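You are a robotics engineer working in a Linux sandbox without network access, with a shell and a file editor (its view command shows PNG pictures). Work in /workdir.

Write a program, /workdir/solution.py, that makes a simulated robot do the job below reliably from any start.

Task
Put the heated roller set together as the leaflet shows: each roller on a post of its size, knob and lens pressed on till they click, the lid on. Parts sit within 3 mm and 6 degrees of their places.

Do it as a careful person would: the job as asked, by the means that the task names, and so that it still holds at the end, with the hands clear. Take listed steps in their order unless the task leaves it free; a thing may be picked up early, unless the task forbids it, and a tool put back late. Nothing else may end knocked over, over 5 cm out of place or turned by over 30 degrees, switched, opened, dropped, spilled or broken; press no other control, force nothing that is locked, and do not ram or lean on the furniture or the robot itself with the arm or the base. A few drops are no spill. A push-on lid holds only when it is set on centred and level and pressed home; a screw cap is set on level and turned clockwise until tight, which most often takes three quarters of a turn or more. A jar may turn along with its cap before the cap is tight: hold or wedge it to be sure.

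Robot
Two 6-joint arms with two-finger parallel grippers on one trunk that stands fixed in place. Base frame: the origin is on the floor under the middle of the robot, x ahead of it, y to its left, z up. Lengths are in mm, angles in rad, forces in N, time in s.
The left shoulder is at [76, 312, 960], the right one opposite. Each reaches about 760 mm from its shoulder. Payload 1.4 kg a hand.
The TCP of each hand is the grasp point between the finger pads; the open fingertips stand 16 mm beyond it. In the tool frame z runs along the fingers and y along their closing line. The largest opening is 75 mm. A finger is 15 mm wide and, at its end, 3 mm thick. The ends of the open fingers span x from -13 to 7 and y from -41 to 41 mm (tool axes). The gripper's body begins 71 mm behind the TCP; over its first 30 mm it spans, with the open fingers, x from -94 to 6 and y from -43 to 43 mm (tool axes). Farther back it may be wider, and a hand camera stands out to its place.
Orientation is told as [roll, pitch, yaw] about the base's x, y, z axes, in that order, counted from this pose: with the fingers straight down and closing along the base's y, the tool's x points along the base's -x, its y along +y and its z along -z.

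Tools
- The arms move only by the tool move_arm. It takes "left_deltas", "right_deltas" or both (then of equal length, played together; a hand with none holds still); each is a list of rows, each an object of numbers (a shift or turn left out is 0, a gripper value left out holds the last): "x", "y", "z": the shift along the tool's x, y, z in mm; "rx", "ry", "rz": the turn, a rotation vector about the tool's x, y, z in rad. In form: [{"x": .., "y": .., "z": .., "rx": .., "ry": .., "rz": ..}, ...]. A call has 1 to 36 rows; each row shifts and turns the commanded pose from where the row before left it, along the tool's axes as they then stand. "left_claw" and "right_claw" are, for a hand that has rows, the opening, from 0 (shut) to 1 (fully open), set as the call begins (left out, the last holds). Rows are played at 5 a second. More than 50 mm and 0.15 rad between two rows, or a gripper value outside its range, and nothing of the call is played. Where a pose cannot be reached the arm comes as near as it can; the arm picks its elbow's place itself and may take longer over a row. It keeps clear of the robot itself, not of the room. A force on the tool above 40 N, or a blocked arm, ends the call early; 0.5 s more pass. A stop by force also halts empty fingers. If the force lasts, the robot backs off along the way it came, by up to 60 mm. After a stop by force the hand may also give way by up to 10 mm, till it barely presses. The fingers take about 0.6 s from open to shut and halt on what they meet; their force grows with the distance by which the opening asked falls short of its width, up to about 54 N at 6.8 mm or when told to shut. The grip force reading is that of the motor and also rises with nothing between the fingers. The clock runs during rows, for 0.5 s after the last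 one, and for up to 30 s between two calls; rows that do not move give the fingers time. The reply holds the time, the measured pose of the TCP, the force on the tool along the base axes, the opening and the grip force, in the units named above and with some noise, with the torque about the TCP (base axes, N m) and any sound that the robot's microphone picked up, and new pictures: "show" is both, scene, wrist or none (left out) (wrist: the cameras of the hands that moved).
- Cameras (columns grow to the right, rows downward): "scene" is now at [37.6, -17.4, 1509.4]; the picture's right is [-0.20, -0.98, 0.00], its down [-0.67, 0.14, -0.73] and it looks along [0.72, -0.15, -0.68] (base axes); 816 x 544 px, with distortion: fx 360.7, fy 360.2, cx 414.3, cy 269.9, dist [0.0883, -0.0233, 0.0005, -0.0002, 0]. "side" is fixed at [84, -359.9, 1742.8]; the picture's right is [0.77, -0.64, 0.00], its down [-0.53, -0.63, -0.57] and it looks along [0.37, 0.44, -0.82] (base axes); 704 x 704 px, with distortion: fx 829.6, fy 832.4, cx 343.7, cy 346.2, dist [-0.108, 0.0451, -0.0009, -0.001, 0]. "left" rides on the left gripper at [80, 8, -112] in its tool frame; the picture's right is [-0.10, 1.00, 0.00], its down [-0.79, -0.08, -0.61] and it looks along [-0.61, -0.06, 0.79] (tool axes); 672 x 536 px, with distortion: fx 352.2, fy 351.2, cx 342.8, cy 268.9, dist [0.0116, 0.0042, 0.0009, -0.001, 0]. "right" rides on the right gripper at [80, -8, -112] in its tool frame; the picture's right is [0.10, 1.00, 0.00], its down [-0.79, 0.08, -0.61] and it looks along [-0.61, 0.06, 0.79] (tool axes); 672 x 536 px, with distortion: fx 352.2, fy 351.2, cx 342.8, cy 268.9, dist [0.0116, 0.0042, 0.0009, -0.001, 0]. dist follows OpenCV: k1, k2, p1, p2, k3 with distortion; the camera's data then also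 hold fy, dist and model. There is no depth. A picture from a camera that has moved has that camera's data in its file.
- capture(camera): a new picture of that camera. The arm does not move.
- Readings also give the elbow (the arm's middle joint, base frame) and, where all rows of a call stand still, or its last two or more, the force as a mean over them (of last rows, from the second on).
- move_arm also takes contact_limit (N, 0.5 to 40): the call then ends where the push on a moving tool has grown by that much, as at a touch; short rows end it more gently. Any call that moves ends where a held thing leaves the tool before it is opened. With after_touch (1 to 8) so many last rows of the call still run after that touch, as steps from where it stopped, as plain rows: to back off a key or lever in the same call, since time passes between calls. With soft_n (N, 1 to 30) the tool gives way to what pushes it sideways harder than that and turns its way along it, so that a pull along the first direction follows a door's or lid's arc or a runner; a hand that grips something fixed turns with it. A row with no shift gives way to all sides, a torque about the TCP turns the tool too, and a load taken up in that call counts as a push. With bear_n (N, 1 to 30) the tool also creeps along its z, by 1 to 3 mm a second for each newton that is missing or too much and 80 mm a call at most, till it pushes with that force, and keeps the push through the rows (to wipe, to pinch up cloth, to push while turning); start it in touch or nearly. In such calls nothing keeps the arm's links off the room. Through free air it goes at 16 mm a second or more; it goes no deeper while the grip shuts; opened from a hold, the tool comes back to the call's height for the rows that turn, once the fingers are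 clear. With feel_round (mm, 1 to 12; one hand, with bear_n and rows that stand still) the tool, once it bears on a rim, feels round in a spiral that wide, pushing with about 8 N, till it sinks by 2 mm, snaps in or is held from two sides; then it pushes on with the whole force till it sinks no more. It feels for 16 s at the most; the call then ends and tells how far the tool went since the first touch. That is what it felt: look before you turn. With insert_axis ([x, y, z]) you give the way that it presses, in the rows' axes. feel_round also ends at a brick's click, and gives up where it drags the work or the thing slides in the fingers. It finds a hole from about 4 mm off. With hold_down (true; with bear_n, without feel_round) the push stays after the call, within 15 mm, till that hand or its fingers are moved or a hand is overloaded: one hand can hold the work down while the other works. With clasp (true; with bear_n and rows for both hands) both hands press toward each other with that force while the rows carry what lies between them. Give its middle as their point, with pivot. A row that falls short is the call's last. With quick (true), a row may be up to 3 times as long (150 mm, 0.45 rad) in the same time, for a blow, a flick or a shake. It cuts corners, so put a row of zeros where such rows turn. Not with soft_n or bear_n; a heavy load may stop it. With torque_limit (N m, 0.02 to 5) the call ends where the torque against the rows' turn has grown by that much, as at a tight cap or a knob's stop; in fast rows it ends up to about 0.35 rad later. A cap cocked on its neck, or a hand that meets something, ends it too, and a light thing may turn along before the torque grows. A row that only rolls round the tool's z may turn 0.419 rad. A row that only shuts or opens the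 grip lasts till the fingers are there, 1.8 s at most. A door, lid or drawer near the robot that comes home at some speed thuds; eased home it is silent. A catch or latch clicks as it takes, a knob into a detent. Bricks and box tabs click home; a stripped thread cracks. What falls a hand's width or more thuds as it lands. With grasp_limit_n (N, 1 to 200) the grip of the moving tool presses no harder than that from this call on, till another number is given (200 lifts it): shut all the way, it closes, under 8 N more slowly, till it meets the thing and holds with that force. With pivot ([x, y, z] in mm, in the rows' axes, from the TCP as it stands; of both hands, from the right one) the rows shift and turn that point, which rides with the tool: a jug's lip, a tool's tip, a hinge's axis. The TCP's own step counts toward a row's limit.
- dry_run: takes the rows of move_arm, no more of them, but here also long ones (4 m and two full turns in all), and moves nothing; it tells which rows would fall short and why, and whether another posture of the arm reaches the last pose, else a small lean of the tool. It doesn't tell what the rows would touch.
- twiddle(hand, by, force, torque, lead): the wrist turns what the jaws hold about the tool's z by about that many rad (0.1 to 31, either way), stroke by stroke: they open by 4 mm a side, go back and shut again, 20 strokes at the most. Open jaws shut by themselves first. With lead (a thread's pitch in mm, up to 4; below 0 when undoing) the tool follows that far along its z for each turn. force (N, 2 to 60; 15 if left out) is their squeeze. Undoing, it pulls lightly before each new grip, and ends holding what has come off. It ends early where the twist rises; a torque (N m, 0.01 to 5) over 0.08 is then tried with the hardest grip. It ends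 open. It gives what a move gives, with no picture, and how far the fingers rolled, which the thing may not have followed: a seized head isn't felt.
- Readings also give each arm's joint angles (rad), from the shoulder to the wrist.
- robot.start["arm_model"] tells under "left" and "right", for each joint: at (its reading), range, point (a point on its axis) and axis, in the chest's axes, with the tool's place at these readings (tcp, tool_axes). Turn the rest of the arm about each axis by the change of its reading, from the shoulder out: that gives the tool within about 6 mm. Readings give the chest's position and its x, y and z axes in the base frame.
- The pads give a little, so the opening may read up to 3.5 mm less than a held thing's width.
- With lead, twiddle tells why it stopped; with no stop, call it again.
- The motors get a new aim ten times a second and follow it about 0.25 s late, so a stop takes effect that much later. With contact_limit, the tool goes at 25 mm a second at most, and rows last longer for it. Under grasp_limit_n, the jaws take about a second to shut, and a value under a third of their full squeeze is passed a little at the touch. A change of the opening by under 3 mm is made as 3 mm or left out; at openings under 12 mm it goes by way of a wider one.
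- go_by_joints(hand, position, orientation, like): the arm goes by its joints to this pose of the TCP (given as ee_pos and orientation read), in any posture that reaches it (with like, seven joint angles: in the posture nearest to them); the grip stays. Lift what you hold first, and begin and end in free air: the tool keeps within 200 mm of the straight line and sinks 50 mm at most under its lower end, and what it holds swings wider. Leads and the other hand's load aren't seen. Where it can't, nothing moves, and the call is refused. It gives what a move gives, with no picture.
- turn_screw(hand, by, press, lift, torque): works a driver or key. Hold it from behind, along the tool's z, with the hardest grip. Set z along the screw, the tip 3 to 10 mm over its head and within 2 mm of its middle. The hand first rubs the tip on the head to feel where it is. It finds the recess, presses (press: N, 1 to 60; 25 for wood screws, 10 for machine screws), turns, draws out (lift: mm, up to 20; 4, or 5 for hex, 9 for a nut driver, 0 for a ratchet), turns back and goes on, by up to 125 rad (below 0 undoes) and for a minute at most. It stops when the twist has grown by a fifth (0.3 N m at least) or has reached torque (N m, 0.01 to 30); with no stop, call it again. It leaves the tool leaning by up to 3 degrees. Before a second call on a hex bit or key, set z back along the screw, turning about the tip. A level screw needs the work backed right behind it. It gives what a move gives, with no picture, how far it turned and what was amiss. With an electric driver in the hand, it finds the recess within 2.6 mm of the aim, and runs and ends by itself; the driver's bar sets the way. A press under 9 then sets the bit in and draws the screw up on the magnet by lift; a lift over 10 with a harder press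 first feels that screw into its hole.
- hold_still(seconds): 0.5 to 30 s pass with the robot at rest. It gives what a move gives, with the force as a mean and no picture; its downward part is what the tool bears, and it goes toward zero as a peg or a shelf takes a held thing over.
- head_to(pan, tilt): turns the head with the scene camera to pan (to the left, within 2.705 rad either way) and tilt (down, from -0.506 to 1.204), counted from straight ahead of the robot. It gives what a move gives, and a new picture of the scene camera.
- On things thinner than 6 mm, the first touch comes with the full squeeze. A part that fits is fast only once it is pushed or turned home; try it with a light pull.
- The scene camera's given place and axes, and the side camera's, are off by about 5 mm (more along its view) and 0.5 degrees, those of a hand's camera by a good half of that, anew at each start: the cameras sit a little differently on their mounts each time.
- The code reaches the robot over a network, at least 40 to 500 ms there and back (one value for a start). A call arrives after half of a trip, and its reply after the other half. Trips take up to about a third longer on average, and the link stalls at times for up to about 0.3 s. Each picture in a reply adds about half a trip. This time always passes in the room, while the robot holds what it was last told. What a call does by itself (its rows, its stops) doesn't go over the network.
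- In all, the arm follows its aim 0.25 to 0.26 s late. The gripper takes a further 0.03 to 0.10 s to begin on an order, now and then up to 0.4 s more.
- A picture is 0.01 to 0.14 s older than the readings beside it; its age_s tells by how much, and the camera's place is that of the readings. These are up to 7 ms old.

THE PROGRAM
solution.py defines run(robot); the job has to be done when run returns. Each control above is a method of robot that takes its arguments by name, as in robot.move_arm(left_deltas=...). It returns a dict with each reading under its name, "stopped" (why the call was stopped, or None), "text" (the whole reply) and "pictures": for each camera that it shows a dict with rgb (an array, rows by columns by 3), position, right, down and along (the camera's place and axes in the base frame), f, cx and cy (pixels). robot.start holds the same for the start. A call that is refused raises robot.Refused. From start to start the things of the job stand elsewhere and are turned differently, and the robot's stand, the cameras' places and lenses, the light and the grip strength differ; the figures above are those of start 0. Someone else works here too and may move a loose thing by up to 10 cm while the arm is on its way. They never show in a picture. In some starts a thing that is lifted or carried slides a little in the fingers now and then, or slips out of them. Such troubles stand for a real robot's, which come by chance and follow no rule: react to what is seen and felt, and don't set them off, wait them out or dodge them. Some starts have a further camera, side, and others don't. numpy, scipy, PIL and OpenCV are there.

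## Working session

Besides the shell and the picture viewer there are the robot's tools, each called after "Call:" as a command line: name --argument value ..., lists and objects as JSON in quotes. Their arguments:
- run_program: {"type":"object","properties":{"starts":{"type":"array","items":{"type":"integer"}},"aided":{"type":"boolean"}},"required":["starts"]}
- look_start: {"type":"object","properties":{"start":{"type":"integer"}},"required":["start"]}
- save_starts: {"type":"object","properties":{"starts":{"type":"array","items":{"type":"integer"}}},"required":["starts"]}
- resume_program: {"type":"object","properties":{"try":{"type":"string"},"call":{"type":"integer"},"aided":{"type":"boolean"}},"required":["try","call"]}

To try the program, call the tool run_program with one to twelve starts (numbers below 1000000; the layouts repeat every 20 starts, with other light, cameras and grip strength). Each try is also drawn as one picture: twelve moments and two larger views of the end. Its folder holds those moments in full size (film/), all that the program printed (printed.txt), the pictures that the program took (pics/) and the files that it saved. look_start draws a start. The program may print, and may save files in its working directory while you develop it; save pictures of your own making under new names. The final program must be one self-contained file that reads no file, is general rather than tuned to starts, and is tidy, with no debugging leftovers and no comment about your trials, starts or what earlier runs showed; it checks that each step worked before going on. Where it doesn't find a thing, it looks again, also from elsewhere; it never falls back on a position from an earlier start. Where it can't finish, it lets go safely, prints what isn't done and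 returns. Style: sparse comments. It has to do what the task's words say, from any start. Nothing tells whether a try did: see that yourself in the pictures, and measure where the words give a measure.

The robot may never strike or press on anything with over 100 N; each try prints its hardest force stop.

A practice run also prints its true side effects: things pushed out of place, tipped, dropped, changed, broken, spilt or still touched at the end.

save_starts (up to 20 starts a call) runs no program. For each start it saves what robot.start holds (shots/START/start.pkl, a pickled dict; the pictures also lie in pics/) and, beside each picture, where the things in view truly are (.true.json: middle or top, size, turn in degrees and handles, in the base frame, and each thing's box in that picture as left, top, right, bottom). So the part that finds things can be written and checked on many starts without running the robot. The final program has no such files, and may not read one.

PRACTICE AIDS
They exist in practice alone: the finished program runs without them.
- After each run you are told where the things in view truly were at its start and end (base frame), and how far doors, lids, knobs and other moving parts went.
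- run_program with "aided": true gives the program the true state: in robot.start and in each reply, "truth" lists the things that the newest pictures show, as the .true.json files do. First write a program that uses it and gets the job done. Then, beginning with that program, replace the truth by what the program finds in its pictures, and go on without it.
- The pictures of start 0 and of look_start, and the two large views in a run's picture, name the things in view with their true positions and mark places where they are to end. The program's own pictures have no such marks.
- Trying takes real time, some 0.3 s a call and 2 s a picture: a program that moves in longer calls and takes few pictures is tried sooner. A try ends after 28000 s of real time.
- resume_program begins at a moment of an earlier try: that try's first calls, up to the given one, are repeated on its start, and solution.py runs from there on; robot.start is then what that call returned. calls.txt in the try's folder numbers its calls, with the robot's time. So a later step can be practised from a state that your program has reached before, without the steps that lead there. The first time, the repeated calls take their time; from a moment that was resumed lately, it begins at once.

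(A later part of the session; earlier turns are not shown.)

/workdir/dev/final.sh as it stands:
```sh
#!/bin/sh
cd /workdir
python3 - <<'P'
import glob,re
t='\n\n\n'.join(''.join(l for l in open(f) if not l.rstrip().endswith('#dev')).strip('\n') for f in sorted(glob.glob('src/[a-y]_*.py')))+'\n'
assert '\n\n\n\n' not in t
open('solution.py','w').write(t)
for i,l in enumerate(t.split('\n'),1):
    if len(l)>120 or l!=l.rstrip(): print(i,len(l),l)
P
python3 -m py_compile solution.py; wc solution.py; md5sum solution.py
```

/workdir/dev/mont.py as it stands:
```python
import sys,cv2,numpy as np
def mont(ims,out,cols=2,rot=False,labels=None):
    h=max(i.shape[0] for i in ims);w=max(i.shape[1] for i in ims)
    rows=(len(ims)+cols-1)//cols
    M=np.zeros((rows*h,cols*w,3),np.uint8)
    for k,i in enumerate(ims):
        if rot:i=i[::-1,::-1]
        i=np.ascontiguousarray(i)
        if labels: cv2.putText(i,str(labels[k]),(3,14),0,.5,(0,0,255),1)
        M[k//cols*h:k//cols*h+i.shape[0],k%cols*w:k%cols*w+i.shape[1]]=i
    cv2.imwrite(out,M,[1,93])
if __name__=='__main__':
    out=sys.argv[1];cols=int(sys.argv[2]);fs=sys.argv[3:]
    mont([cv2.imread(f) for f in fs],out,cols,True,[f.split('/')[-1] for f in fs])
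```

```bash
cd /workdir; cat src/f_bench.py
```

```text
class Hand(Arm):
    """An arm with the frames of its tool, camera and fingers as they truly lie. The wrist's frame holds
    what the six joints' offsets and the mount make of the reading, the tool's the rest of the error."""
    REST = spread(2.5, .5)

    def __init__(self, robot, side, world):
        self.world = world
        self.offsets, self.effect = Frame(world, doubt=vec(.8, 1, 1.2, 2, 2, 3) * DEG), 0
        self.wrist = Frame(world, doubt=spread(4, 1))
        self.tool = Frame(world, self.wrist, doubt=self.REST)
        self.fingers = [Frame(world, self.tool, solids=finger_shape(way)) for way in (-1, 1)]
        super().__init__(robot, side)
        mount = inv(self.reading) @ camera_pose(robot.start['pictures'][side])
        self.camera = Frame(world, self.tool, mount, spread(2.5, .3))
        self.pieces = [*self.fingers, Frame(world, self.tool, solids=palm_shape())]
        shapes = [piece.solids for piece in self.pieces]
        self.skins = [np.vstack([solid.skin(step) for solid, step in zip(solids, steps)]) for solids, steps in zip(
            [*shapes[:2], shapes[2] + camera_shape(*mount[:3, 3])], [(5, 10, 16), (5, 10, 16), (16, 25, 10, 14)])]
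        self.looked, self.load, self.span = self.reading, None, 0
        self.outward = np.sign(self.pivots[1][1])
        self.home = pose(self.pivots[1] * (1, 1, 0) + (210, 50 * self.outward, 1010), tool_axes(10 * DEG, 0))

    def read(self, reply):
        super().read(reply)
        self.wrist.base = self.reading
        for finger, way in zip(self.fingers, (-1, 1)):
            finger.T = pose((0, way * self.opening / 2, 0))

    def play(self, *arguments, **options):
        reply = super().play(*arguments, **options)
        if self.load and not self.grips():
            part, self.load = self.load, None
            self.world.attach(part, None)
            part.known = False
            raise Trouble(f'the {part.name} has slipped out')
        return reply

    def grips(self):
        return self.span - 5.5 < self.opening < self.span + 3

    def points(self, opening):
        return np.vstack([skin + (0, way * opening / 2, 0) for skin, way in zip(self.skins, (-1, 1, 0))])

    def aim(self, T):
        """The reading at which the tool truly lies at T."""
        return T @ inv(self.tool.pose) @ self.reading

    def drift(self):
        """Carries the tool's error over to a new posture. On the way its load may have slid down."""
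        far, angle = apart(self.reading, self.looked)
        way, world = far + 200 * angle, self.world
        effect = np.kron(np.eye(2), self.reading[:3, :3].T) @ self.forward(self.q)[1]
        world.follow(self.wrist, self.offsets, effect - self.effect)
        kept = np.exp(-(way / 300) ** 2)
        world.follow(self.tool, self.tool, (kept - 1) * np.eye(6))
        world.loosen(self.tool, self.REST * np.sqrt(1 - kept ** 2) + spread(.3, .07) * min(way + .1, 16) ** .5)
        if self.load:
            world.loosen(self.load, spread(UP * min(far / 40, 3), 0))
        self.looked, self.effect = self.reading, effect


class Part(Frame):
    """grip: the height on the part, and how far along the pads it lies. stops: the heights over its seat at
    which it is lined up, to within play; the last lies 5 mm over the edge that it has to pass."""

    def __init__(self, world, name, solids, seat, width, grip, stops, play, clicks=False):
        super().__init__(world, solids=solids, name=name)
        self.seat, self.width, self.grip, self.stops, self.play = seat, width, grip, stops, play
        self.clicks = clicks
        self.known = self.missed = self.offered = self.done = False
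        corners = np.vstack([solid.corners for solid in solids])
        self.height, self.half = corners[:, 2].max(), abs(corners[:, :2]).max(0)
        self.round = abs(self.half[0] - self.half[1]) < 1
        self.wide = min(width + 22, 75)
        self.on_edge, self.on_side = [pose(np.sin(tilt) * vec(-self.height / 2, 0, self.half[0]), turn((0, tilt, 0)))
                                      for tilt in vec(35, 90) * DEG]
        self.flip = pose(UP * self.height, np.diag([1, -1, -1]))
        self.skin = np.vstack([solid.skin(max(6, solid.radius / 8)) for solid in solids])

    def spins(self, T):
        """Whether at T it is the same from all sides."""
        return self.round and not lies(T)

    def doubt(self, T):
        """How it may be off if it rests about at T."""
        return spread((.5, 4, 4), (8, 0, 0)) if lies(T) else spread((5, 5, .5), 0 if self.round else UP * 6)


def grid(span, step):
    line = np.arange(-(span // step), span // step + 1) * step
    return np.stack(np.meshgrid(line, line, [0.]), -1).reshape(-1, 3)


class Bench:
    """What stands where, as the cameras tell it."""

    def __init__(self, robot):
        self.robot = robot
        world = self.world = World()
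        self.hands = self.left, self.right = [Hand(robot, side, world) for side in ('left', 'right')]
        self.table = Frame(world)
        self.heater = Frame(world, solids=heater_shape(), name='heater')
        self.heater.known = False
        self.parts = [Part(world, size + ' roller', roller_shape(size), vec(x, SIZES[size][6], DECK),
                           2 * SIZES[size][1], (54, 2), [POST + 5], 2) for size in SIZES for x in POST_ROWS]
        self.parts += [Part(world, 'pin cup', cup_shape(), CUP_RING, 38, (38, 6), [14], 1.4),
                       Part(world, 'lens', lens_shape(), SOCKET, 13.5, (13, 12), [11], .9, True),
                       Part(world, 'knob', knob_shape(), SHAFT, 25.5, (12, 10), [15], 1, True),
                       Part(world, 'lid', lid_shape(), LID_SEAT, 69, (83, 10), [72, RIM + 7], 1.3)]
        self.failures, self.way, self.presses, self.taken = [], (None, 0), 0, None
        self.random = np.random.default_rng(0)

    def seat(self, part):
        return self.heater.pose @ pose(part.seat)

    def at_seat(self, part, T):
        return apart(T, self.seat(part))[0] < 14

    def unseen(self, view):
        return [piece for hand in self.hands if hand.camera is not view.camera for piece in hand.pieces]

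    def take_in(self, view):
        """Fits all to a picture. If that goes poorly, the camera, the heater or a load may lie farther off."""
        world, skip = self.world, self.unseen(view)
        start = world.save()
        world.fit(view, skip)
        found = lambda: np.prod(world.tally(world.things()))
        for change, group, least, poor, good in ((self.turn_camera, self.obstacles(), 14, .7, .45),
                                                 (self.jolt_camera, self.obstacles(), 70, .3, .6),
                                                 (self.move_heater, self.assembly(), 70, .3, .6),
                                                 (self.slide_load, self.loads(), 14, .87, .6)):
            count, share = world.tally(group)
            if count >= least and share < poor:
                first, before, seen = world.save(), found(), world.seen
                world.restore(start)
                change(view)
                changed = world.save()
                world.fit(view, skip)
                if found() > before + 7 + .06 * count and world.tally(group)[1] > good:
                    print('     took', change.__name__, round(before), round(found()))  #dev
                    start = changed
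                else:
                    world.restore(first)
                    world.seen = seen
        gone, seen = world.missing(), world.seen
        if gone:
            world.restore(start)
            world.fit(view, skip + gone)
            world.seen = {**seen, **world.seen}

    def scatter(self, view, things, T, doubt):
        """The move, in the axes T, that lays the things' colours best on the picture."""
        edges = Edges(view, things, [thing for thing in self.world.things() if thing not in things], 9).telling()
        best = np.eye(4)
        for scale, depth in ((2.5, 5), (.6, 3), (.2, 2)) * (len(edges.points) > 5):
            steps = self.random.uniform(-scale, scale, (1200, 6)) * doubt
            moves = np.tile(np.eye(4), (len(steps), 1, 1))
            moves[1:, :3, 3], moves[1:, :3, :3] = steps[1:, :3], Rotation.from_rotvec(steps[1:, 3:]).as_matrix()
            best = best @ moves[view.likeness(edges, T @ best @ moves @ inv(T), depth).argmax()]
        return best

    def turn_camera(self, view):
        tool, world, cov = view.camera.parent, self.world, self.world.cov
        move = self.scatter(view, self.obstacles(), tool.pose, world.doubt(tool, self.heater) + spread(1.5, .5))
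        world.tell(tool, self.heater, inv(self.heater.pose) @ tool.pose @ inv(move), spread(.1, .01))
        world.cov = cov

    def jolt_camera(self, view):
        self.world.loosen(view.camera.parent, spread(7, 1.5))
        self.turn_camera(view)

    def move_heater(self, view):
        move = self.scatter(view, self.assembly(), self.heater.pose, spread((40, 40, 0), UP * 4))
        self.heater.T = self.heater.T @ move
        self.world.loosen(self.heater, spread((5, 5, 0), UP * 3))

    def slide_load(self, view):
        for part in self.loads():
            part.T = self.scatter(view, [part], part.parent.pose, spread((3, 0, 3), (0, 5, 0))) @ part.T
            A = adjoint(inv(part.T))
            self.world.cov[part.slot, part.slot] += A * spread((2, .3, 2), (.5, 3, .5)) ** 2 @ A.T

    def loads(self):
        """The held parts that reach far enough out of the fingers to show how they lie."""
        return [hand.load for hand in self.hands if hand.load and hand.load.height > 30]

    def obstacles(self, but=None):
        grounds = self.table, self.heater
        return [thing for thing in self.world.things() if thing.parent in grounds and thing is not but]

    def assembly(self):
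        return [thing for thing in self.obstacles() if self.heater in (thing, thing.parent)]

    def find_heater(self, view):
        """Two of its ring marks give a guess at its place and height; the fit tells which guess holds."""
        world, eye = self.world, view.camera.at
        rings = [(size[0], vec(x, size[6], DECK), size[5] - 3) for size in SIZES.values() for x in POST_ROWS]
        rays = {colour: [ray / -ray[2] for ray in view.blobs(colour) if ray[2] < -.1] for colour, _, _ in rings}
        guesses = []
        for (one, a, _), (other, b, _) in itertools.combinations(rings, 2):
            for ra, rb in itertools.product(rays[one], rays[other]):
                drop = norm(b - a) / (norm(rb - ra) + 1e-9)
                if one != other and 90 < drop < 600:
                    T = upright((0, 0, 0), np.arctan2(*(rb - ra)[1::-1]) - np.arctan2(*(b - a)[1::-1]))
                    guesses.append(shifted(T, eye + drop * ra - place(T, a)))
        if not guesses:
            return False
        guesses, score = np.array(guesses), 0
        around = np.array([turn(UP * k * np.pi / 4)[0] for k in range(8)])
        for colour, middle, radius in rings:
            for kind, r, weight in ((colour, radius, 1), ('white', radius + 10, .25)):
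                points = np.einsum('mij,nj->mni', guesses[:, :3, :3], middle + r * around) + guesses[:, None, :3, 3]
                share = view.sample(cv2.GaussianBlur(view.share(kind), (0, 0), 2), view.project(points))
                score = score + weight * np.sqrt(share.mean(1))
        saved, best = world.save(), (.55, None)
        for T in guesses[np.argsort(-score)[:6]]:
            world.put(self.table, None, T, spread(40, UP * 10))
            world.put(self.heater, self.table, np.eye(4), 0)
            world.fit(view, self.unseen(view))
            count, share = world.seen.get(self.heater, (0, 0))
            if count > 40 and share > best[0]:
                best = share, world.save()
            world.restore(saved)
            if best[0] > .8:
                break
        world.restore(best[1] or saved)
        return self.heater.known

    def guesses(self, part, view, posture, yaws, fallen):
        """Places where a part's colour fits in this posture, the best first; on the heater only if it may be there."""
        grounds = [(self.table, 0), (self.heater, DECK)][:2 if part.offered or fallen and part.round else 1]
        eye, others, found = view.camera.at, self.obstacles(part), []
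        depth, middle = max(2.5, part.half[0] / 10), place(posture, UP * part.height / 2)[2]
        parts = [thing for thing in others if thing is not self.heater]
        rays = view.blobs(part.solids[0].colour, 6, parts) if part.round else view.blobs('violet', 200)
        for ray, (ground, level) in itertools.product(rays, grounds):
            foot = eye + ray * (ground.at[2] + level + middle - eye[2]) / ray[2] - UP * middle
            if ray[2] > -.1 or not self.within_reach(foot):
                continue
            shifts = grid(1.4 * middle + 6, depth * 1.2)
            if level:
                shifts = shifts[self.gap(foot + shifts - UP * 6, [self.heater]) < 0]
            shifts = shifts[self.gap(foot + shifts + UP * (8 + part.half[0] * bool(level)), others) > part.half[0] - 4]
            moves = np.tile(np.eye(4), (len(shifts), 1, 1))
            moves[:, :3, 3] = shifts
            for yaw in yaws if len(moves) else ():
                part.parent, part.T = None, upright(foot, yaw * DEG) @ posture
                edges = Edges(view, [part], spacing=5 if part.round else 10).telling()
                if len(edges.points) > 5:
                    score = view.likeness(edges, moves, depth) / max(len(edges.points), .7 * edges.whole)
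                    found.append((score.max(), ground, inv(ground.pose) @ shifted(part.T, shifts[score.argmax()])))
        return [guess[1:] for guess in sorted(found, key=lambda guess: -guess[0]) if guess[0] > .2]

    def tries(self, part, view, fallen):
        """Where to try a part: in its seat, standing elsewhere, leaning on its seat, and lying either way round.
        With each come its doubt, and the share of its edges that is enough to try no further."""
        if part.offered:
            yield self.heater, pose(part.seat), spread(1, 1.5), .6
        yaws = [0] if part.round else np.arange(-90, 90, 7.5)
        for ground, T in self.guesses(part, view, np.eye(4), yaws, fallen)[:4]:
            yield ground, T, part.doubt(T), .8
        if fallen and part.clicks and part.offered:
            for ground, T in self.guesses(part, view, part.on_edge, range(0, 360, 30), fallen)[:2]:
                if self.at_seat(part, ground.pose @ T):
                    yield ground, T, spread(2, 6), .8
        if fallen and part.round:
            for ground, T in self.guesses(part, view, part.on_side, range(0, 360, 15), fallen)[:3]:
                for way in (T, T @ part.flip):
                    yield ground, way, part.doubt(T), 1

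    def find(self, part, view, fallen=False):
        """Looks for a part. Edges that it takes from its twin don't count, and if it lies, an end has to show."""
        world, best = self.world, (0, None, self.world.seen)
        saved, others = world.save(), [thing for thing in world.things() if thing is not part]
        twins = [thing for thing in others if thing.name == part.name]
        twins_found = lambda *more: sum(np.prod(seen) for seen in world.match(view, twins, [*others, *more]).values())
        before = twins_found()
        hands = np.vstack([place(hand.tool.pose, hand.points(hand.opening)) for hand in self.hands])
        for ground, T, doubt, enough in self.tries(part, view, fallen):
            world.put(part, ground, T, doubt)
            world.fit(view, others)
            count, share = world.tally([part])
            share = (count * share + twins_found(part) - before) / max(count, .4 * Edges(view, [part]).whole + 1)
            sideways = lies(T) and abs(unit(place(inv(part.pose), view.camera.at) - UP * part.height / 2)[2]) < .4
            print('      try', part.name, part.at, lies(T) and round(heading(part.pose) / DEG), count, round(share, 2)) if fallen else 0  #dev
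            possible = not sideways and self.gap(hands, [part]).min() > -6
            if count >= 10 and share > .6 and count * (share - .5) > best[0] and possible:
                best = count * (share - .5), world.save(), {**best[2], **world.seen}
                if share > enough:
                    break
            world.restore(saved)
        world.restore(best[1] or saved)
        world.seen = best[2]
        return best[1] is not None

    def mistaken(self, part, view):
        """How a small part has landed shows only from near by. Sets it right if another posture fits clearly better."""
        world, saved, seen = self.world, self.world.save(), self.world.seen
        others = [thing for thing in world.things() if thing is not part]
        foot = place(part.T, UP * part.height / 2) * (1, 1, 0) + UP * DECK * (part.parent is self.heater)
        postures = [np.eye(4), part.flip, *(pose(R=turn(UP * k * np.pi / 9)) @ part.on_side for k in range(18))]
        fits = []
        for T in [part.T] + [shifted(posture, foot) for posture in postures]:
            world.put(part, part.parent, T, part.doubt(T))
            world.fit(view, others)
            fits.append((view.closeness(Edges(view, [part], others, 2).telling()), world.save()))
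            world.restore(saved)
        score, state = max(fits, key=lambda fit: fit[0])
        print('    postures', round(fits[0][0]), round(fits[1][0]), round(fits[2][0]), round(score))  #dev
        better = score > max(fits[0][0] + 9, 0)
        world.restore(state if better else saved)
        world.seen = seen
        return better

    def upended(self, part, view):
        """A roller on its head shows its bore in place of its coloured cap mark, if the view is steep and free."""
        top = place(part.pose, UP * part.height)
        back = unit(view.camera.at - top)
        side = top + part.half[0] * unit(back * (1, 1, 0)) - 12 * UP
        end, body = np.ptp(view.sample(cv2.blur(view.image, (3, 3)), view.project(vec([top, side])))[0], axis=1)
        others = [thing for thing in self.world.things() if thing is not part]
        print('    end', round(end / body, 2), round(back[2], 2), self.gap(np.linspace(top, view.camera.at, 60), others).min())  #dev
        return end < .7 * body and back[2] > .4 and self.gap(np.linspace(top, view.camera.at, 60), others).min() > 1

    def within_reach(self, point):
        return min(norm(point - hand.pivots[1]) for hand in self.hands) < 790

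    def gap(self, points, things):
        """About how far each point is from the nearest of the things."""
        gaps = np.full(len(points), 60.)
        for thing in things:
            local = place(inv(thing.pose), points)
            for solid in thing.solids:
                near = np.linalg.norm(local - solid.middle, axis=1) < solid.radius + 60
                gaps[near] = np.minimum(gaps[near], solid.gap(local[near]))
        return gaps
```

```bash
cd /workdir; ls runs/042_start8 | grep -E "o1(4|5|6)" | tr '\n' ' '; python3 dev/mont.py v/a.jpg 3 runs/042_start8/o142.jpg runs/042_start8/o145.jpg runs/042_start8/o148.jpg runs/042_start8/o154.jpg runs/042_start8/o157.jpg runs/042_start8/o160.jpg
```

```text
o140.jpg o142.jpg o145.jpg o148.jpg o154.jpg o157.jpg o160.jpg o163.jpg o166.jpg o168.jpg 
```

View /workdir/v/a.jpg

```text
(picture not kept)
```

```bash
cd /workdir; dev/final.sh; cp solution.py dev/final_v3.py; grep -c "#dev" solution.py
```

```text
 1713 10634 85440 solution.py
bd11a432bdfd5645158f0ea3e3d5892b  solution.py
0
```

Call:
run_program --starts '[300,301,302,303,304,305,306,307,308,309,310,311]' --aided false

```text
start 300: the program ran to its end; ended at 639 s after 310 calls; force stops 0; side effects: none; picture: runs/043_start300/film.png
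truly, at the start (base frame, mm): large roller middle [503.0, 257.0, 779.0], turned 180.0 degrees; large roller middle [503.0, 187.0, 779.0], turned 180.0 degrees; medium roller middle [503.0, 119.0, 779.0], turned 180.0 degrees; medium roller middle [503.0, 55.0, 779.0], turned 180.0 degrees; small roller middle [503.0, -45.0, 779.0], turned 180.0 degrees; small roller middle [503.0, -103.0, 779.0], turned 180.0 degrees; pin cup middle [503.0, -197.0, 774.0], turned 180.0 degrees; roller lid middle [661.0, -110.0, 793.0], turned -90.0 degrees; heat knob middle [553.0, -140.0, 757.0], turned 180.0 degrees; lamp lens middle [563.0, -200.0, 758.0], turned 180.0 degrees; hair towel middle [576.0, 576.0, 763.0], its own corners [[556.0, 567.0, 745.0], [682.0, 479.0, 748.0], [667.0, 660.0, 745.0], [465.0, 712.0, 745.0]], 33% lying open
truly, at the end (base frame, mm): large roller middle [685.0, 228.0, 815.0], turned -180.0 degrees; large roller middle [624.0, 227.0, 815.0], turned 159.0 degrees; medium roller middle [685.0, 178.0, 815.0], turned -158.0 degrees; medium roller middle [624.0, 178.0, 815.0], turned -153.0 degrees; small roller middle [685.0, 134.0, 815.0], turned -147.0 degrees; small roller middle [625.0, 134.0, 815.0], turned -134.0 degrees; pin cup middle [654.0, 90.0, 810.0], turned -107.0 degrees; roller lid middle [654.0, 160.0, 829.0], turned -90.0 degrees; heat knob middle [573.0, 100.0, 793.0], turned -161.0 degrees; lamp lens middle [573.0, 235.0, 794.0], turned -129.0 degrees; hair towel middle [576.0, 576.0, 763.0], its own corners [[556.0, 567.0, 745.0], [682.0, 479.0, 748.0], [667.0, 660.0, 745.0], [465.0, 712.0, 745.0]], 33% lying open
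Trying again: the large roller is not where it was.
The roller set is put together.

start 301: the program ran to its end; ended at 673 s after 313 calls; force stops 0; side effects: none; picture: runs/043_start301/film.png
truly, at the start (base frame, mm): large roller middle [503.0, 257.0, 779.0], turned 180.0 degrees; large roller middle [503.0, 187.0, 779.0], turned 180.0 degrees; medium roller middle [503.0, 119.0, 779.0], turned 180.0 degrees; medium roller middle [503.0, 55.0, 779.0], turned 180.0 degrees; small roller middle [503.0, -45.0, 779.0], turned 180.0 degrees; small roller middle [503.0, -103.0, 779.0], turned 180.0 degrees; pin cup middle [503.0, -197.0, 774.0], turned 180.0 degrees; roller lid middle [661.0, -110.0, 793.0], turned -90.0 degrees; heat knob middle [553.0, -140.0, 757.0], turned 180.0 degrees; lamp lens middle [563.0, -200.0, 758.0], turned 180.0 degrees; green work board middle [575.0, 25.0, 744.0], turned -90.0 degrees; roller heater middle [638.0, 160.0, 791.0], turned -90.0 degrees
truly, at the end (base frame, mm): large roller middle [684.0, 228.0, 815.0], turned 179.0 degrees; large roller middle [624.0, 228.0, 815.0], turned -174.0 degrees; medium roller middle [685.0, 178.0, 815.0], turned -159.0 degrees; medium roller middle [625.0, 178.0, 815.0], turned -153.0 degrees; small roller middle [685.0, 134.0, 815.0], turned -147.0 degrees; small roller middle [625.0, 133.0, 815.0], turned -145.0 degrees; pin cup middle [655.0, 90.0, 810.0], turned -121.0 degrees; roller lid middle [654.0, 159.0, 829.0], turned -90.0 degrees; heat knob middle [573.0, 100.0, 793.0], turned -160.0 degrees; lamp lens middle [574.0, 235.0, 794.0], turned -129.0 degrees
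The roller set is put together.

start 302: the program ran to its end; ended at 684 s after 332 calls; force stops 0; side effects: none; picture: runs/043_start302/film.png
truly, at the start (base frame, mm): large roller middle [503.0, 257.0, 779.0], turned 180.0 degrees; large roller middle [503.0, 187.0, 779.0], turned 180.0 degrees; medium roller middle [503.0, 119.0, 779.0], turned 180.0 degrees; medium roller middle [503.0, 55.0, 779.0], turned 180.0 degrees; small roller middle [503.0, -45.0, 779.0], turned 180.0 degrees; small roller middle [503.0, -103.0, 779.0], turned 180.0 degrees; pin cup middle [503.0, -197.0, 774.0], turned 180.0 degrees; roller lid middle [661.0, -110.0, 793.0], turned -90.0 degrees; heat knob middle [553.0, -140.0, 757.0], turned 180.0 degrees; lamp lens middle [563.0, -200.0, 758.0], turned 180.0 degrees; hair towel middle [576.0, 576.0, 763.0], its own corners [[556.0, 567.0, 745.0], [682.0, 479.0, 748.0], [667.0, 660.0, 745.0], [465.0, 712.0, 745.0]], 33% lying open
truly, at the end (base frame, mm): large roller middle [684.0, 228.0, 815.0], turned -176.0 degrees; large roller middle [625.0, 228.0, 815.0], turned -172.0 degrees; medium roller middle [685.0, 178.0, 815.0], turned -158.0 degrees; medium roller middle [625.0, 177.0, 815.0], turned -153.0 degrees; small roller middle [685.0, 134.0, 815.0], turned -147.0 degrees; small roller middle [625.0, 134.0, 815.0], turned -134.0 degrees; pin cup middle [654.0, 90.0, 810.0], turned -107.0 degrees; roller lid middle [655.0, 159.0, 829.0], turned -90.0 degrees; heat knob middle [573.0, 100.0, 793.0], turned -161.0 degrees; lamp lens middle [574.0, 235.0, 794.0], turned -129.0 degrees; hair towel middle [576.0, 576.0, 763.0], its own corners [[556.0, 567.0, 745.0], [682.0, 479.0,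 748.0], [667.0, 660.0, 745.0], [465.0, 712.0, 745.0]], 33% lying open
Trying again: the large roller is not where it was.
The roller set is put together.

start 303: the program ran to its end; ended at 699 s after 321 calls; force stops 0; side effects: none; picture: runs/043_start303/film.png
truly, at the start (base frame, mm): large roller middle [503.0, 257.0, 779.0], turned 180.0 degrees; large roller middle [503.0, 187.0, 779.0], turned 180.0 degrees; medium roller middle [503.0, 119.0, 779.0], turned 180.0 degrees; medium roller middle [503.0, 55.0, 779.0], turned 180.0 degrees; small roller middle [503.0, -45.0, 779.0], turned 180.0 degrees; small roller middle [503.0, -103.0, 779.0], turned 180.0 degrees; pin cup middle [503.0, -197.0, 774.0], turned 180.0 degrees; roller lid middle [661.0, -110.0, 793.0], turned -90.0 degrees; heat knob middle [553.0, -140.0, 757.0], turned 180.0 degrees; lamp lens middle [563.0, -200.0, 758.0], turned 180.0 degrees; hair towel middle [576.0, 576.0, 763.0], its own corners [[556.0, 567.0, 745.0], [682.0, 479.0, 748.0], [667.0, 660.0, 745.0], [465.0, 712.0, 745.0]], 33% lying open
truly, at the end (base frame, mm): large roller middle [684.0, 228.0, 815.0], turned -180.0 degrees; large roller middle [625.0, 228.0, 815.0], turned -174.0 degrees; medium roller middle [685.0, 178.0, 815.0], turned -159.0 degrees; medium roller middle [624.0, 178.0, 815.0], turned -153.0 degrees; small roller middle [685.0, 134.0, 815.0], turned -147.0 degrees; small roller middle [624.0, 133.0, 815.0], turned -140.0 degrees; pin cup middle [655.0, 90.0, 810.0], turned -107.0 degrees; roller lid middle [654.0, 159.0, 829.0], turned -90.0 degrees; heat knob middle [573.0, 100.0, 793.0], turned -161.0 degrees; lamp lens middle [573.0, 235.0, 794.0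], turned -129.0 degrees; hair towel middle [576.0, 576.0, 763.0], its own corners [[556.0, 567.0, 745.0], [682.0, 479.0, 748.0], [667.0, 660.0, 745.0], [465.0, 712.0, 745.0]], 33% lying open
The roller set is put together.

start 304: the program ran to its end; ended at 665 s after 319 calls; force stops 0; side effects: none; picture: runs/043_start304/film.png
truly, at the start (base frame, mm): large roller middle [503.0, 257.0, 779.0], turned 180.0 degrees; large roller middle [503.0, 187.0, 779.0], turned 180.0 degrees; medium roller middle [503.0, 119.0, 779.0], turned 180.0 degrees; medium roller middle [503.0, 55.0, 779.0], turned 180.0 degrees; small roller middle [503.0, -45.0, 779.0], turned 180.0 degrees; small roller middle [503.0, -103.0, 779.0], turned 180.0 degrees; pin cup middle [503.0, -197.0, 774.0], turned 180.0 degrees; roller lid middle [661.0, -110.0, 793.0], turned -90.0 degrees; heat knob middle [553.0, -140.0, 757.0], turned 180.0 degrees; lamp lens middle [563.0, -200.0, 758.0], turned 180.0 degrees; hair towel middle [576.0, 576.0, 763.0], its own corners [[556.0, 567.0, 745.0], [682.0, 479.0, 748.0], [667.0, 660.0, 745.0], [465.0, 712.0, 745.0]], 33% lying open
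truly, at the end (base frame, mm): large roller middle [684.0, 228.0, 815.0], turned 179.0 degrees; large roller middle [624.0, 227.0, 815.0], turned -179.0 degrees; medium roller middle [684.0, 178.0, 815.0], turned -158.0 degrees; medium roller middle [625.0, 178.0, 815.0], turned -154.0 degrees; small roller middle [685.0, 133.0, 815.0], turned -147.0 degrees; small roller middle [624.0, 134.0, 815.0], turned -134.0 degrees; pin cup middle [655.0, 90.0, 810.0], turned -160.0 degrees; roller lid middle [654.0, 160.0, 829.0], turned -90.0 degrees; heat knob middle [573.0, 100.0, 793.0], turned -160.0 degrees; lamp lens middle [574.0, 235.0, 794.0], turned -132.0 degrees; hair towel middle [576.0, 576.0, 763.0], its own corners [[556.0, 567.0, 745.0], [682.0, 479.0, 748.0], [667.0, 660.0, 745.0], [465.0, 712.0, 745.0]], 33% lying open
Trying again: the large roller is not where it was.
The roller set is put together.

start 305: the program ran to its end; ended at 712 s after 340 calls; force stops 0; side effects: none; picture: runs/043_start305/film.png
truly, at the start (base frame, mm): large roller middle [503.0, 257.0, 779.0], turned 180.0 degrees; large roller middle [503.0, 187.0, 779.0], turned 180.0 degrees; medium roller middle [503.0, 119.0, 779.0], turned 180.0 degrees; medium roller middle [503.0, 55.0, 779.0], turned 180.0 degrees; small roller middle [503.0, -45.0, 779.0], turned 180.0 degrees; small roller middle [503.0, -103.0, 779.0], turned 180.0 degrees; pin cup middle [503.0, -197.0, 774.0], turned 180.0 degrees; roller lid middle [661.0, -110.0, 793.0], turned -90.0 degrees; heat knob middle [553.0, -140.0, 757.0], turned 180.0 degrees; lamp lens middle [563.0, -200.0, 758.0], turned 180.0 degrees; hair towel middle [576.0, 576.0, 763.0], its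 own corners [[556.0, 567.0, 745.0], [682.0, 479.0, 748.0], [667.0, 660.0, 745.0], [465.0, 712.0, 745.0]], 33% lying open
truly, at the end (base frame, mm): large roller middle [684.0, 227.0, 815.0], turned -179.0 degrees; large roller middle [625.0, 228.0, 815.0], turned -173.0 degrees; medium roller middle [685.0, 178.0, 815.0], turned -158.0 degrees; medium roller middle [624.0, 178.0, 815.0], turned -153.0 degrees; small roller middle [684.0, 134.0, 815.0], turned -147.0 degrees; small roller middle [625.0, 134.0, 815.0], turned -134.0 degrees; pin cup middle [654.0, 90.0, 810.0], turned -107.0 degrees; roller lid middle [654.0, 159.0, 829.0], turned -90.0 degrees; heat knob middle [573.0, 100.0, 793.0], turned -160.0 degrees; lamp lens middle [573.0, 235.0, 794.0], turned -132.0 degrees; hair towel middle [576.0, 576.0, 763.0], its own corners [[556.0, 567.0, 745.0], [682.0, 479.0, 748.0], [667.0, 660.0, 745.0], [465.0, 712.0, 745.0]], 33% lying open
The roller set is put together.

start 306: the program ran to its end; ended at 750 s after 369 calls; force stops 0; side effects: none; picture: runs/043_start306/film.png
truly, at the start (base frame, mm): large roller middle [503.0, 257.0, 779.0], turned 180.0 degrees; large roller middle [503.0, 187.0, 779.0], turned 180.0 degrees; medium roller middle [503.0, 119.0, 779.0], turned 180.0 degrees; medium roller middle [503.0, 55.0, 779.0], turned 180.0 degrees; small roller middle [503.0, -45.0, 779.0], turned 180.0 degrees; small roller middle [503.0, -103.0, 779.0], turned 180.0 degrees; pin cup middle [503.0, -197.0, 774.0], turned 180.0 degrees; roller lid middle [661.0, -110.0, 793.0], turned -90.0 degrees; heat knob middle [553.0, -140.0, 757.0], turned 180.0 degrees; lamp lens middle [563.0, -200.0, 758.0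], turned 180.0 degrees; hair towel middle [576.0, 576.0, 763.0], its own corners [[556.0, 567.0, 745.0], [682.0, 479.0, 748.0], [667.0, 660.0, 745.0], [465.0, 712.0, 745.0]], 33% lying open
truly, at the end (base frame, mm): large roller middle [685.0, 228.0, 815.0], turned -171.0 degrees; large roller middle [626.0, 228.0, 815.0], turned -173.0 degrees; medium roller middle [685.0, 178.0, 815.0], turned -159.0 degrees; medium roller middle [625.0, 178.0, 815.0], turned -153.0 degrees; small roller middle [685.0, 134.0, 815.0], turned -147.0 degrees; small roller middle [625.0, 133.0, 815.0], turned -138.0 degrees; pin cup middle [655.0, 90.0, 810.0], turned -160.0 degrees; roller lid middle [655.0, 161.0, 829.0], turned -90.0 degrees; heat knob middle [574.0, 100.0, 793.0], turned -161.0 degrees; lamp lens middle [574.0, 235.0, 794.0], turned -126.0 degrees; hair towel middle [576.0, 576.0, 763.0], its own corners [[556.0, 567.0, 745.0], [682.0, 479.0, 748.0], [667.0, 660.0, 745.0], [465.0, 712.0, 745.0]], 33% lying open
Trying again: the large roller is not where it was.
Trying again: the lid has slipped out.
Trying again: the left arm was held up.
The roller set is put together.

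start 307: the program ran to its end; ended at 747 s after 325 calls; force stops 0; side effects: none; picture: runs/043_start307/film.png
truly, at the start (base frame, mm): large roller middle [503.0, 257.0, 779.0], turned 180.0 degrees; large roller middle [503.0, 187.0, 779.0], turned 180.0 degrees; medium roller middle [503.0, 119.0, 779.0], turned 180.0 degrees; medium roller middle [503.0, 55.0, 779.0], turned 180.0 degrees; small roller middle [503.0, -45.0, 779.0], turned 180.0 degrees; small roller middle [503.0, -103.0, 779.0], turned 180.0 degrees; pin cup middle [503.0, -197.0, 774.0], turned 180.0 degrees; roller lid middle [661.0, -110.0, 793.0], turned -90.0 degrees; heat knob middle [553.0, -140.0, 757.0], turned 180.0 degrees; lamp lens middle [563.0, -200.0, 758.0], turned 180.0 degrees; hair towel middle [576.0, 576.0, 763.0], its own corners [[556.0, 567.0, 745.0], [682.0, 479.0, 748.0], [667.0, 660.0, 745.0], [465.0, 712.0, 745.0]], 33% lying open
truly, at the end (base frame, mm): large roller middle [684.0, 228.0, 815.0], turned 179.0 degrees; large roller middle [624.0, 228.0, 815.0], turned -173.0 degrees; medium roller middle [685.0, 178.0, 815.0], turned -158.0 degrees; medium roller middle [625.0, 178.0, 815.0], turned -153.0 degrees; small roller middle [685.0, 134.0, 815.0], turned -147.0 degrees; small roller middle [624.0, 134.0, 815.0], turned -134.0 degrees; pin cup middle [654.0, 90.0, 810.0], turned -106.0 degrees; roller lid middle [654.0, 159.0, 829.0], turned -90.0 degrees; heat knob middle [573.0, 100.0, 793.0], turned -159.0 degrees; lamp lens middle [574.0, 235.0, 794.0], turned -131.0 degrees; hair towel middle [576.0, 576.0, 763.0], its own corners [[556.0, 567.0, 745.0], [682.0, 479.0, 748.0], [667.0, 660.0, 745.0], [465.0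, 712.0, 745.0]], 33% lying open
The roller set is put together.

start 308: the program ran to its end; ended at 654 s after 323 calls; force stops 0; side effects: none; picture: runs/043_start308/film.png
truly, at the start (base frame, mm): large roller middle [503.0, 257.0, 779.0], turned 180.0 degrees; large roller middle [503.0, 187.0, 779.0], turned 180.0 degrees; medium roller middle [503.0, 119.0, 779.0], turned 180.0 degrees; medium roller middle [503.0, 55.0, 779.0], turned 180.0 degrees; small roller middle [503.0, -45.0, 779.0], turned 180.0 degrees; small roller middle [503.0, -103.0, 779.0], turned 180.0 degrees; pin cup middle [503.0, -197.0, 774.0], turned 180.0 degrees; roller lid middle [661.0, -110.0, 793.0], turned -90.0 degrees; heat knob middle [553.0, -140.0, 757.0], turned 180.0 degrees; lamp lens middle [563.0, -200.0, 758.0], turned 180.0 degrees; hair towel middle [576.0, 576.0, 763.0], its own corners [[556.0, 567.0, 745.0], [682.0, 479.0, 748.0], [667.0, 660.0, 745.0], [465.0, 712.0, 745.0]], 33% lying open
truly, at the end (base frame, mm): large roller middle [684.0, 227.0, 815.0], turned 177.0 degrees; large roller middle [625.0, 228.0, 815.0], turned -174.0 degrees; medium roller middle [685.0, 178.0, 815.0], turned -159.0 degrees; medium roller middle [625.0, 177.0, 815.0], turned -153.0 degrees; small roller middle [685.0, 134.0, 815.0], turned -147.0 degrees; small roller middle [625.0, 134.0, 815.0], turned -135.0 degrees; pin cup middle [654.0, 89.0, 810.0], turned -160.0 degrees; roller lid middle [654.0, 160.0, 829.0], turned -90.0 degrees; heat knob middle [573.0, 100.0, 793.0], turned -160.0 degrees; lamp lens middle [573.0, 235.0, 794.0], turned -131.0 degrees; hair towel middle [576.0, 576.0, 763.0], its own corners [[556.0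, 567.0, 745.0], [682.0, 479.0, 748.0], [667.0, 660.0, 745.0], [465.0, 712.0, 745.0]], 33% lying open
Trying again: the heater is not where it was.
The roller set is put together.

start 309: the program ran to its end; ended at 653 s after 317 calls; force stops 0; side effects: none; picture: runs/043_start309/film.png
truly, at the start (base frame, mm): large roller middle [503.0, 257.0, 779.0], turned 180.0 degrees; large roller middle [503.0, 187.0, 779.0], turned 180.0 degrees; medium roller middle [503.0, 119.0, 779.0], turned 180.0 degrees; medium roller middle [503.0, 55.0, 779.0], turned 180.0 degrees; small roller middle [503.0, -45.0, 779.0], turned 180.0 degrees; small roller middle [503.0, -103.0, 779.0], turned 180.0 degrees; pin cup middle [503.0, -197.0, 774.0], turned 180.0 degrees; roller lid middle [661.0, -110.0, 793.0], turned -90.0 degrees; heat knob middle [553.0, -140.0, 757.0], turned 180.0 degrees; lamp lens middle [563.0, -200.0, 758.0], turned 180.0 degrees; green work board middle [575.0, 25.0, 744.0], turned -90.0 degrees; roller heater middle [638.0, 160.0, 791.0], turned -90.0 degrees
truly, at the end (base frame, mm): large roller middle [685.0, 227.0, 815.0], turned 179.0 degrees; large roller middle [624.0, 228.0, 815.0], turned -173.0 degrees; medium roller middle [685.0, 178.0, 815.0], turned -158.0 degrees; medium roller middle [624.0, 178.0, 815.0], turned -153.0 degrees; small roller middle [685.0, 133.0, 815.0], turned -146.0 degrees; small roller middle [625.0, 134.0, 815.0], turned -143.0 degrees; pin cup middle [655.0, 89.0, 810.0], turned -105.0 degrees; roller lid middle [655.0, 159.0, 829.0], turned -90.0 degrees; heat knob middle [573.0, 100.0, 793.0], turned -160.0 degrees; lamp lens middle [573.0, 235.0, 794.0], turned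 -131.0 degrees
The roller set is put together.

start 310: the program ran to its end; ended at 700 s after 307 calls; force stops 0; side effects: none; picture: runs/043_start310/film.png
truly, at the start (base frame, mm): large roller middle [503.0, 257.0, 779.0], turned 180.0 degrees; large roller middle [503.0, 187.0, 779.0], turned 180.0 degrees; medium roller middle [503.0, 119.0, 779.0], turned 180.0 degrees; medium roller middle [503.0, 55.0, 779.0], turned 180.0 degrees; small roller middle [503.0, -45.0, 779.0], turned 180.0 degrees; small roller middle [503.0, -103.0, 779.0], turned 180.0 degrees; pin cup middle [503.0, -197.0, 774.0], turned 180.0 degrees; roller lid middle [661.0, -110.0, 793.0], turned -90.0 degrees; heat knob middle [553.0, -140.0, 757.0], turned 180.0 degrees; lamp lens middle [563.0, -200.0, 758.0], turned 180.0 degrees; green work board middle [575.0, 25.0, 744.0], turned -90.0 degrees; roller heater middle [638.0, 160.0, 791.0], turned -90.0 degrees
truly, at the end (base frame, mm): large roller middle [685.0, 228.0, 815.0], turned -178.0 degrees; large roller middle [625.0, 228.0, 815.0], turned 169.0 degrees; medium roller middle [685.0, 178.0, 815.0], turned -159.0 degrees; medium roller middle [625.0, 178.0, 815.0], turned -153.0 degrees; small roller middle [684.0, 134.0, 815.0], turned -147.0 degrees; small roller middle [625.0, 133.0, 815.0], turned -143.0 degrees; pin cup middle [654.0, 90.0, 810.0], turned -109.0 degrees; roller lid middle [654.0, 159.0, 829.0], turned -90.0 degrees; heat knob middle [574.0, 100.0, 793.0], turned -159.0 degrees; lamp lens middle [574.0, 235.0, 794.0], turned -131.0 degrees
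Trying again: the large roller is not where it was.
The roller set is put together.

start 311: the program ran to its end; ended at 746 s after 330 calls; force stops 0; side effects: none; picture: runs/043_start311/film.png
truly, at the start (base frame, mm): large roller middle [503.0, 257.0, 779.0], turned 180.0 degrees; large roller middle [503.0, 187.0, 779.0], turned 180.0 degrees; medium roller middle [503.0, 119.0, 779.0], turned 180.0 degrees; medium roller middle [503.0, 55.0, 779.0], turned 180.0 degrees; small roller middle [503.0, -45.0, 779.0], turned 180.0 degrees; small roller middle [503.0, -103.0, 779.0], turned 180.0 degrees; pin cup middle [503.0, -197.0, 774.0], turned 180.0 degrees; roller lid middle [661.0, -110.0, 793.0], turned -90.0 degrees; heat knob middle [553.0, -140.0, 757.0], turned 180.0 degrees; lamp lens middle [563.0, -200.0, 758.0], turned 180.0 degrees; hair towel middle [576.0, 576.0, 763.0], its own corners [[556.0, 567.0, 745.0], [682.0, 479.0, 748.0], [667.0, 660.0, 745.0], [465.0, 712.0, 745.0]], 33% lying open
truly, at the end (base frame, mm): large roller middle [684.0, 227.0, 815.0], turned 179.0 degrees; large roller middle [624.0, 228.0, 815.0], turned -173.0 degrees; medium roller middle [685.0, 177.0, 815.0], turned -159.0 degrees; medium roller middle [625.0, 177.0, 815.0], turned -153.0 degrees; small roller middle [685.0, 133.0, 815.0], turned -147.0 degrees; small roller middle [625.0, 134.0, 815.0], turned -135.0 degrees; pin cup middle [655.0, 90.0, 810.0], turned -106.0 degrees; roller lid middle [655.0, 159.0, 829.0], turned -90.0 degrees; heat knob middle [574.0, 100.0, 793.0], turned -161.0 degrees; lamp lens middle [574.0, 235.0, 794.0], turned -131.0 degrees; hair towel middle [576.0, 576.0, 763.0], its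 own corners [[556.0, 567.0, 745.0], [682.0, 479.0, 748.0], [667.0, 660.0, 745.0], [465.0, 712.0, 745.0]], 33% lying open
The roller set is put together.
```

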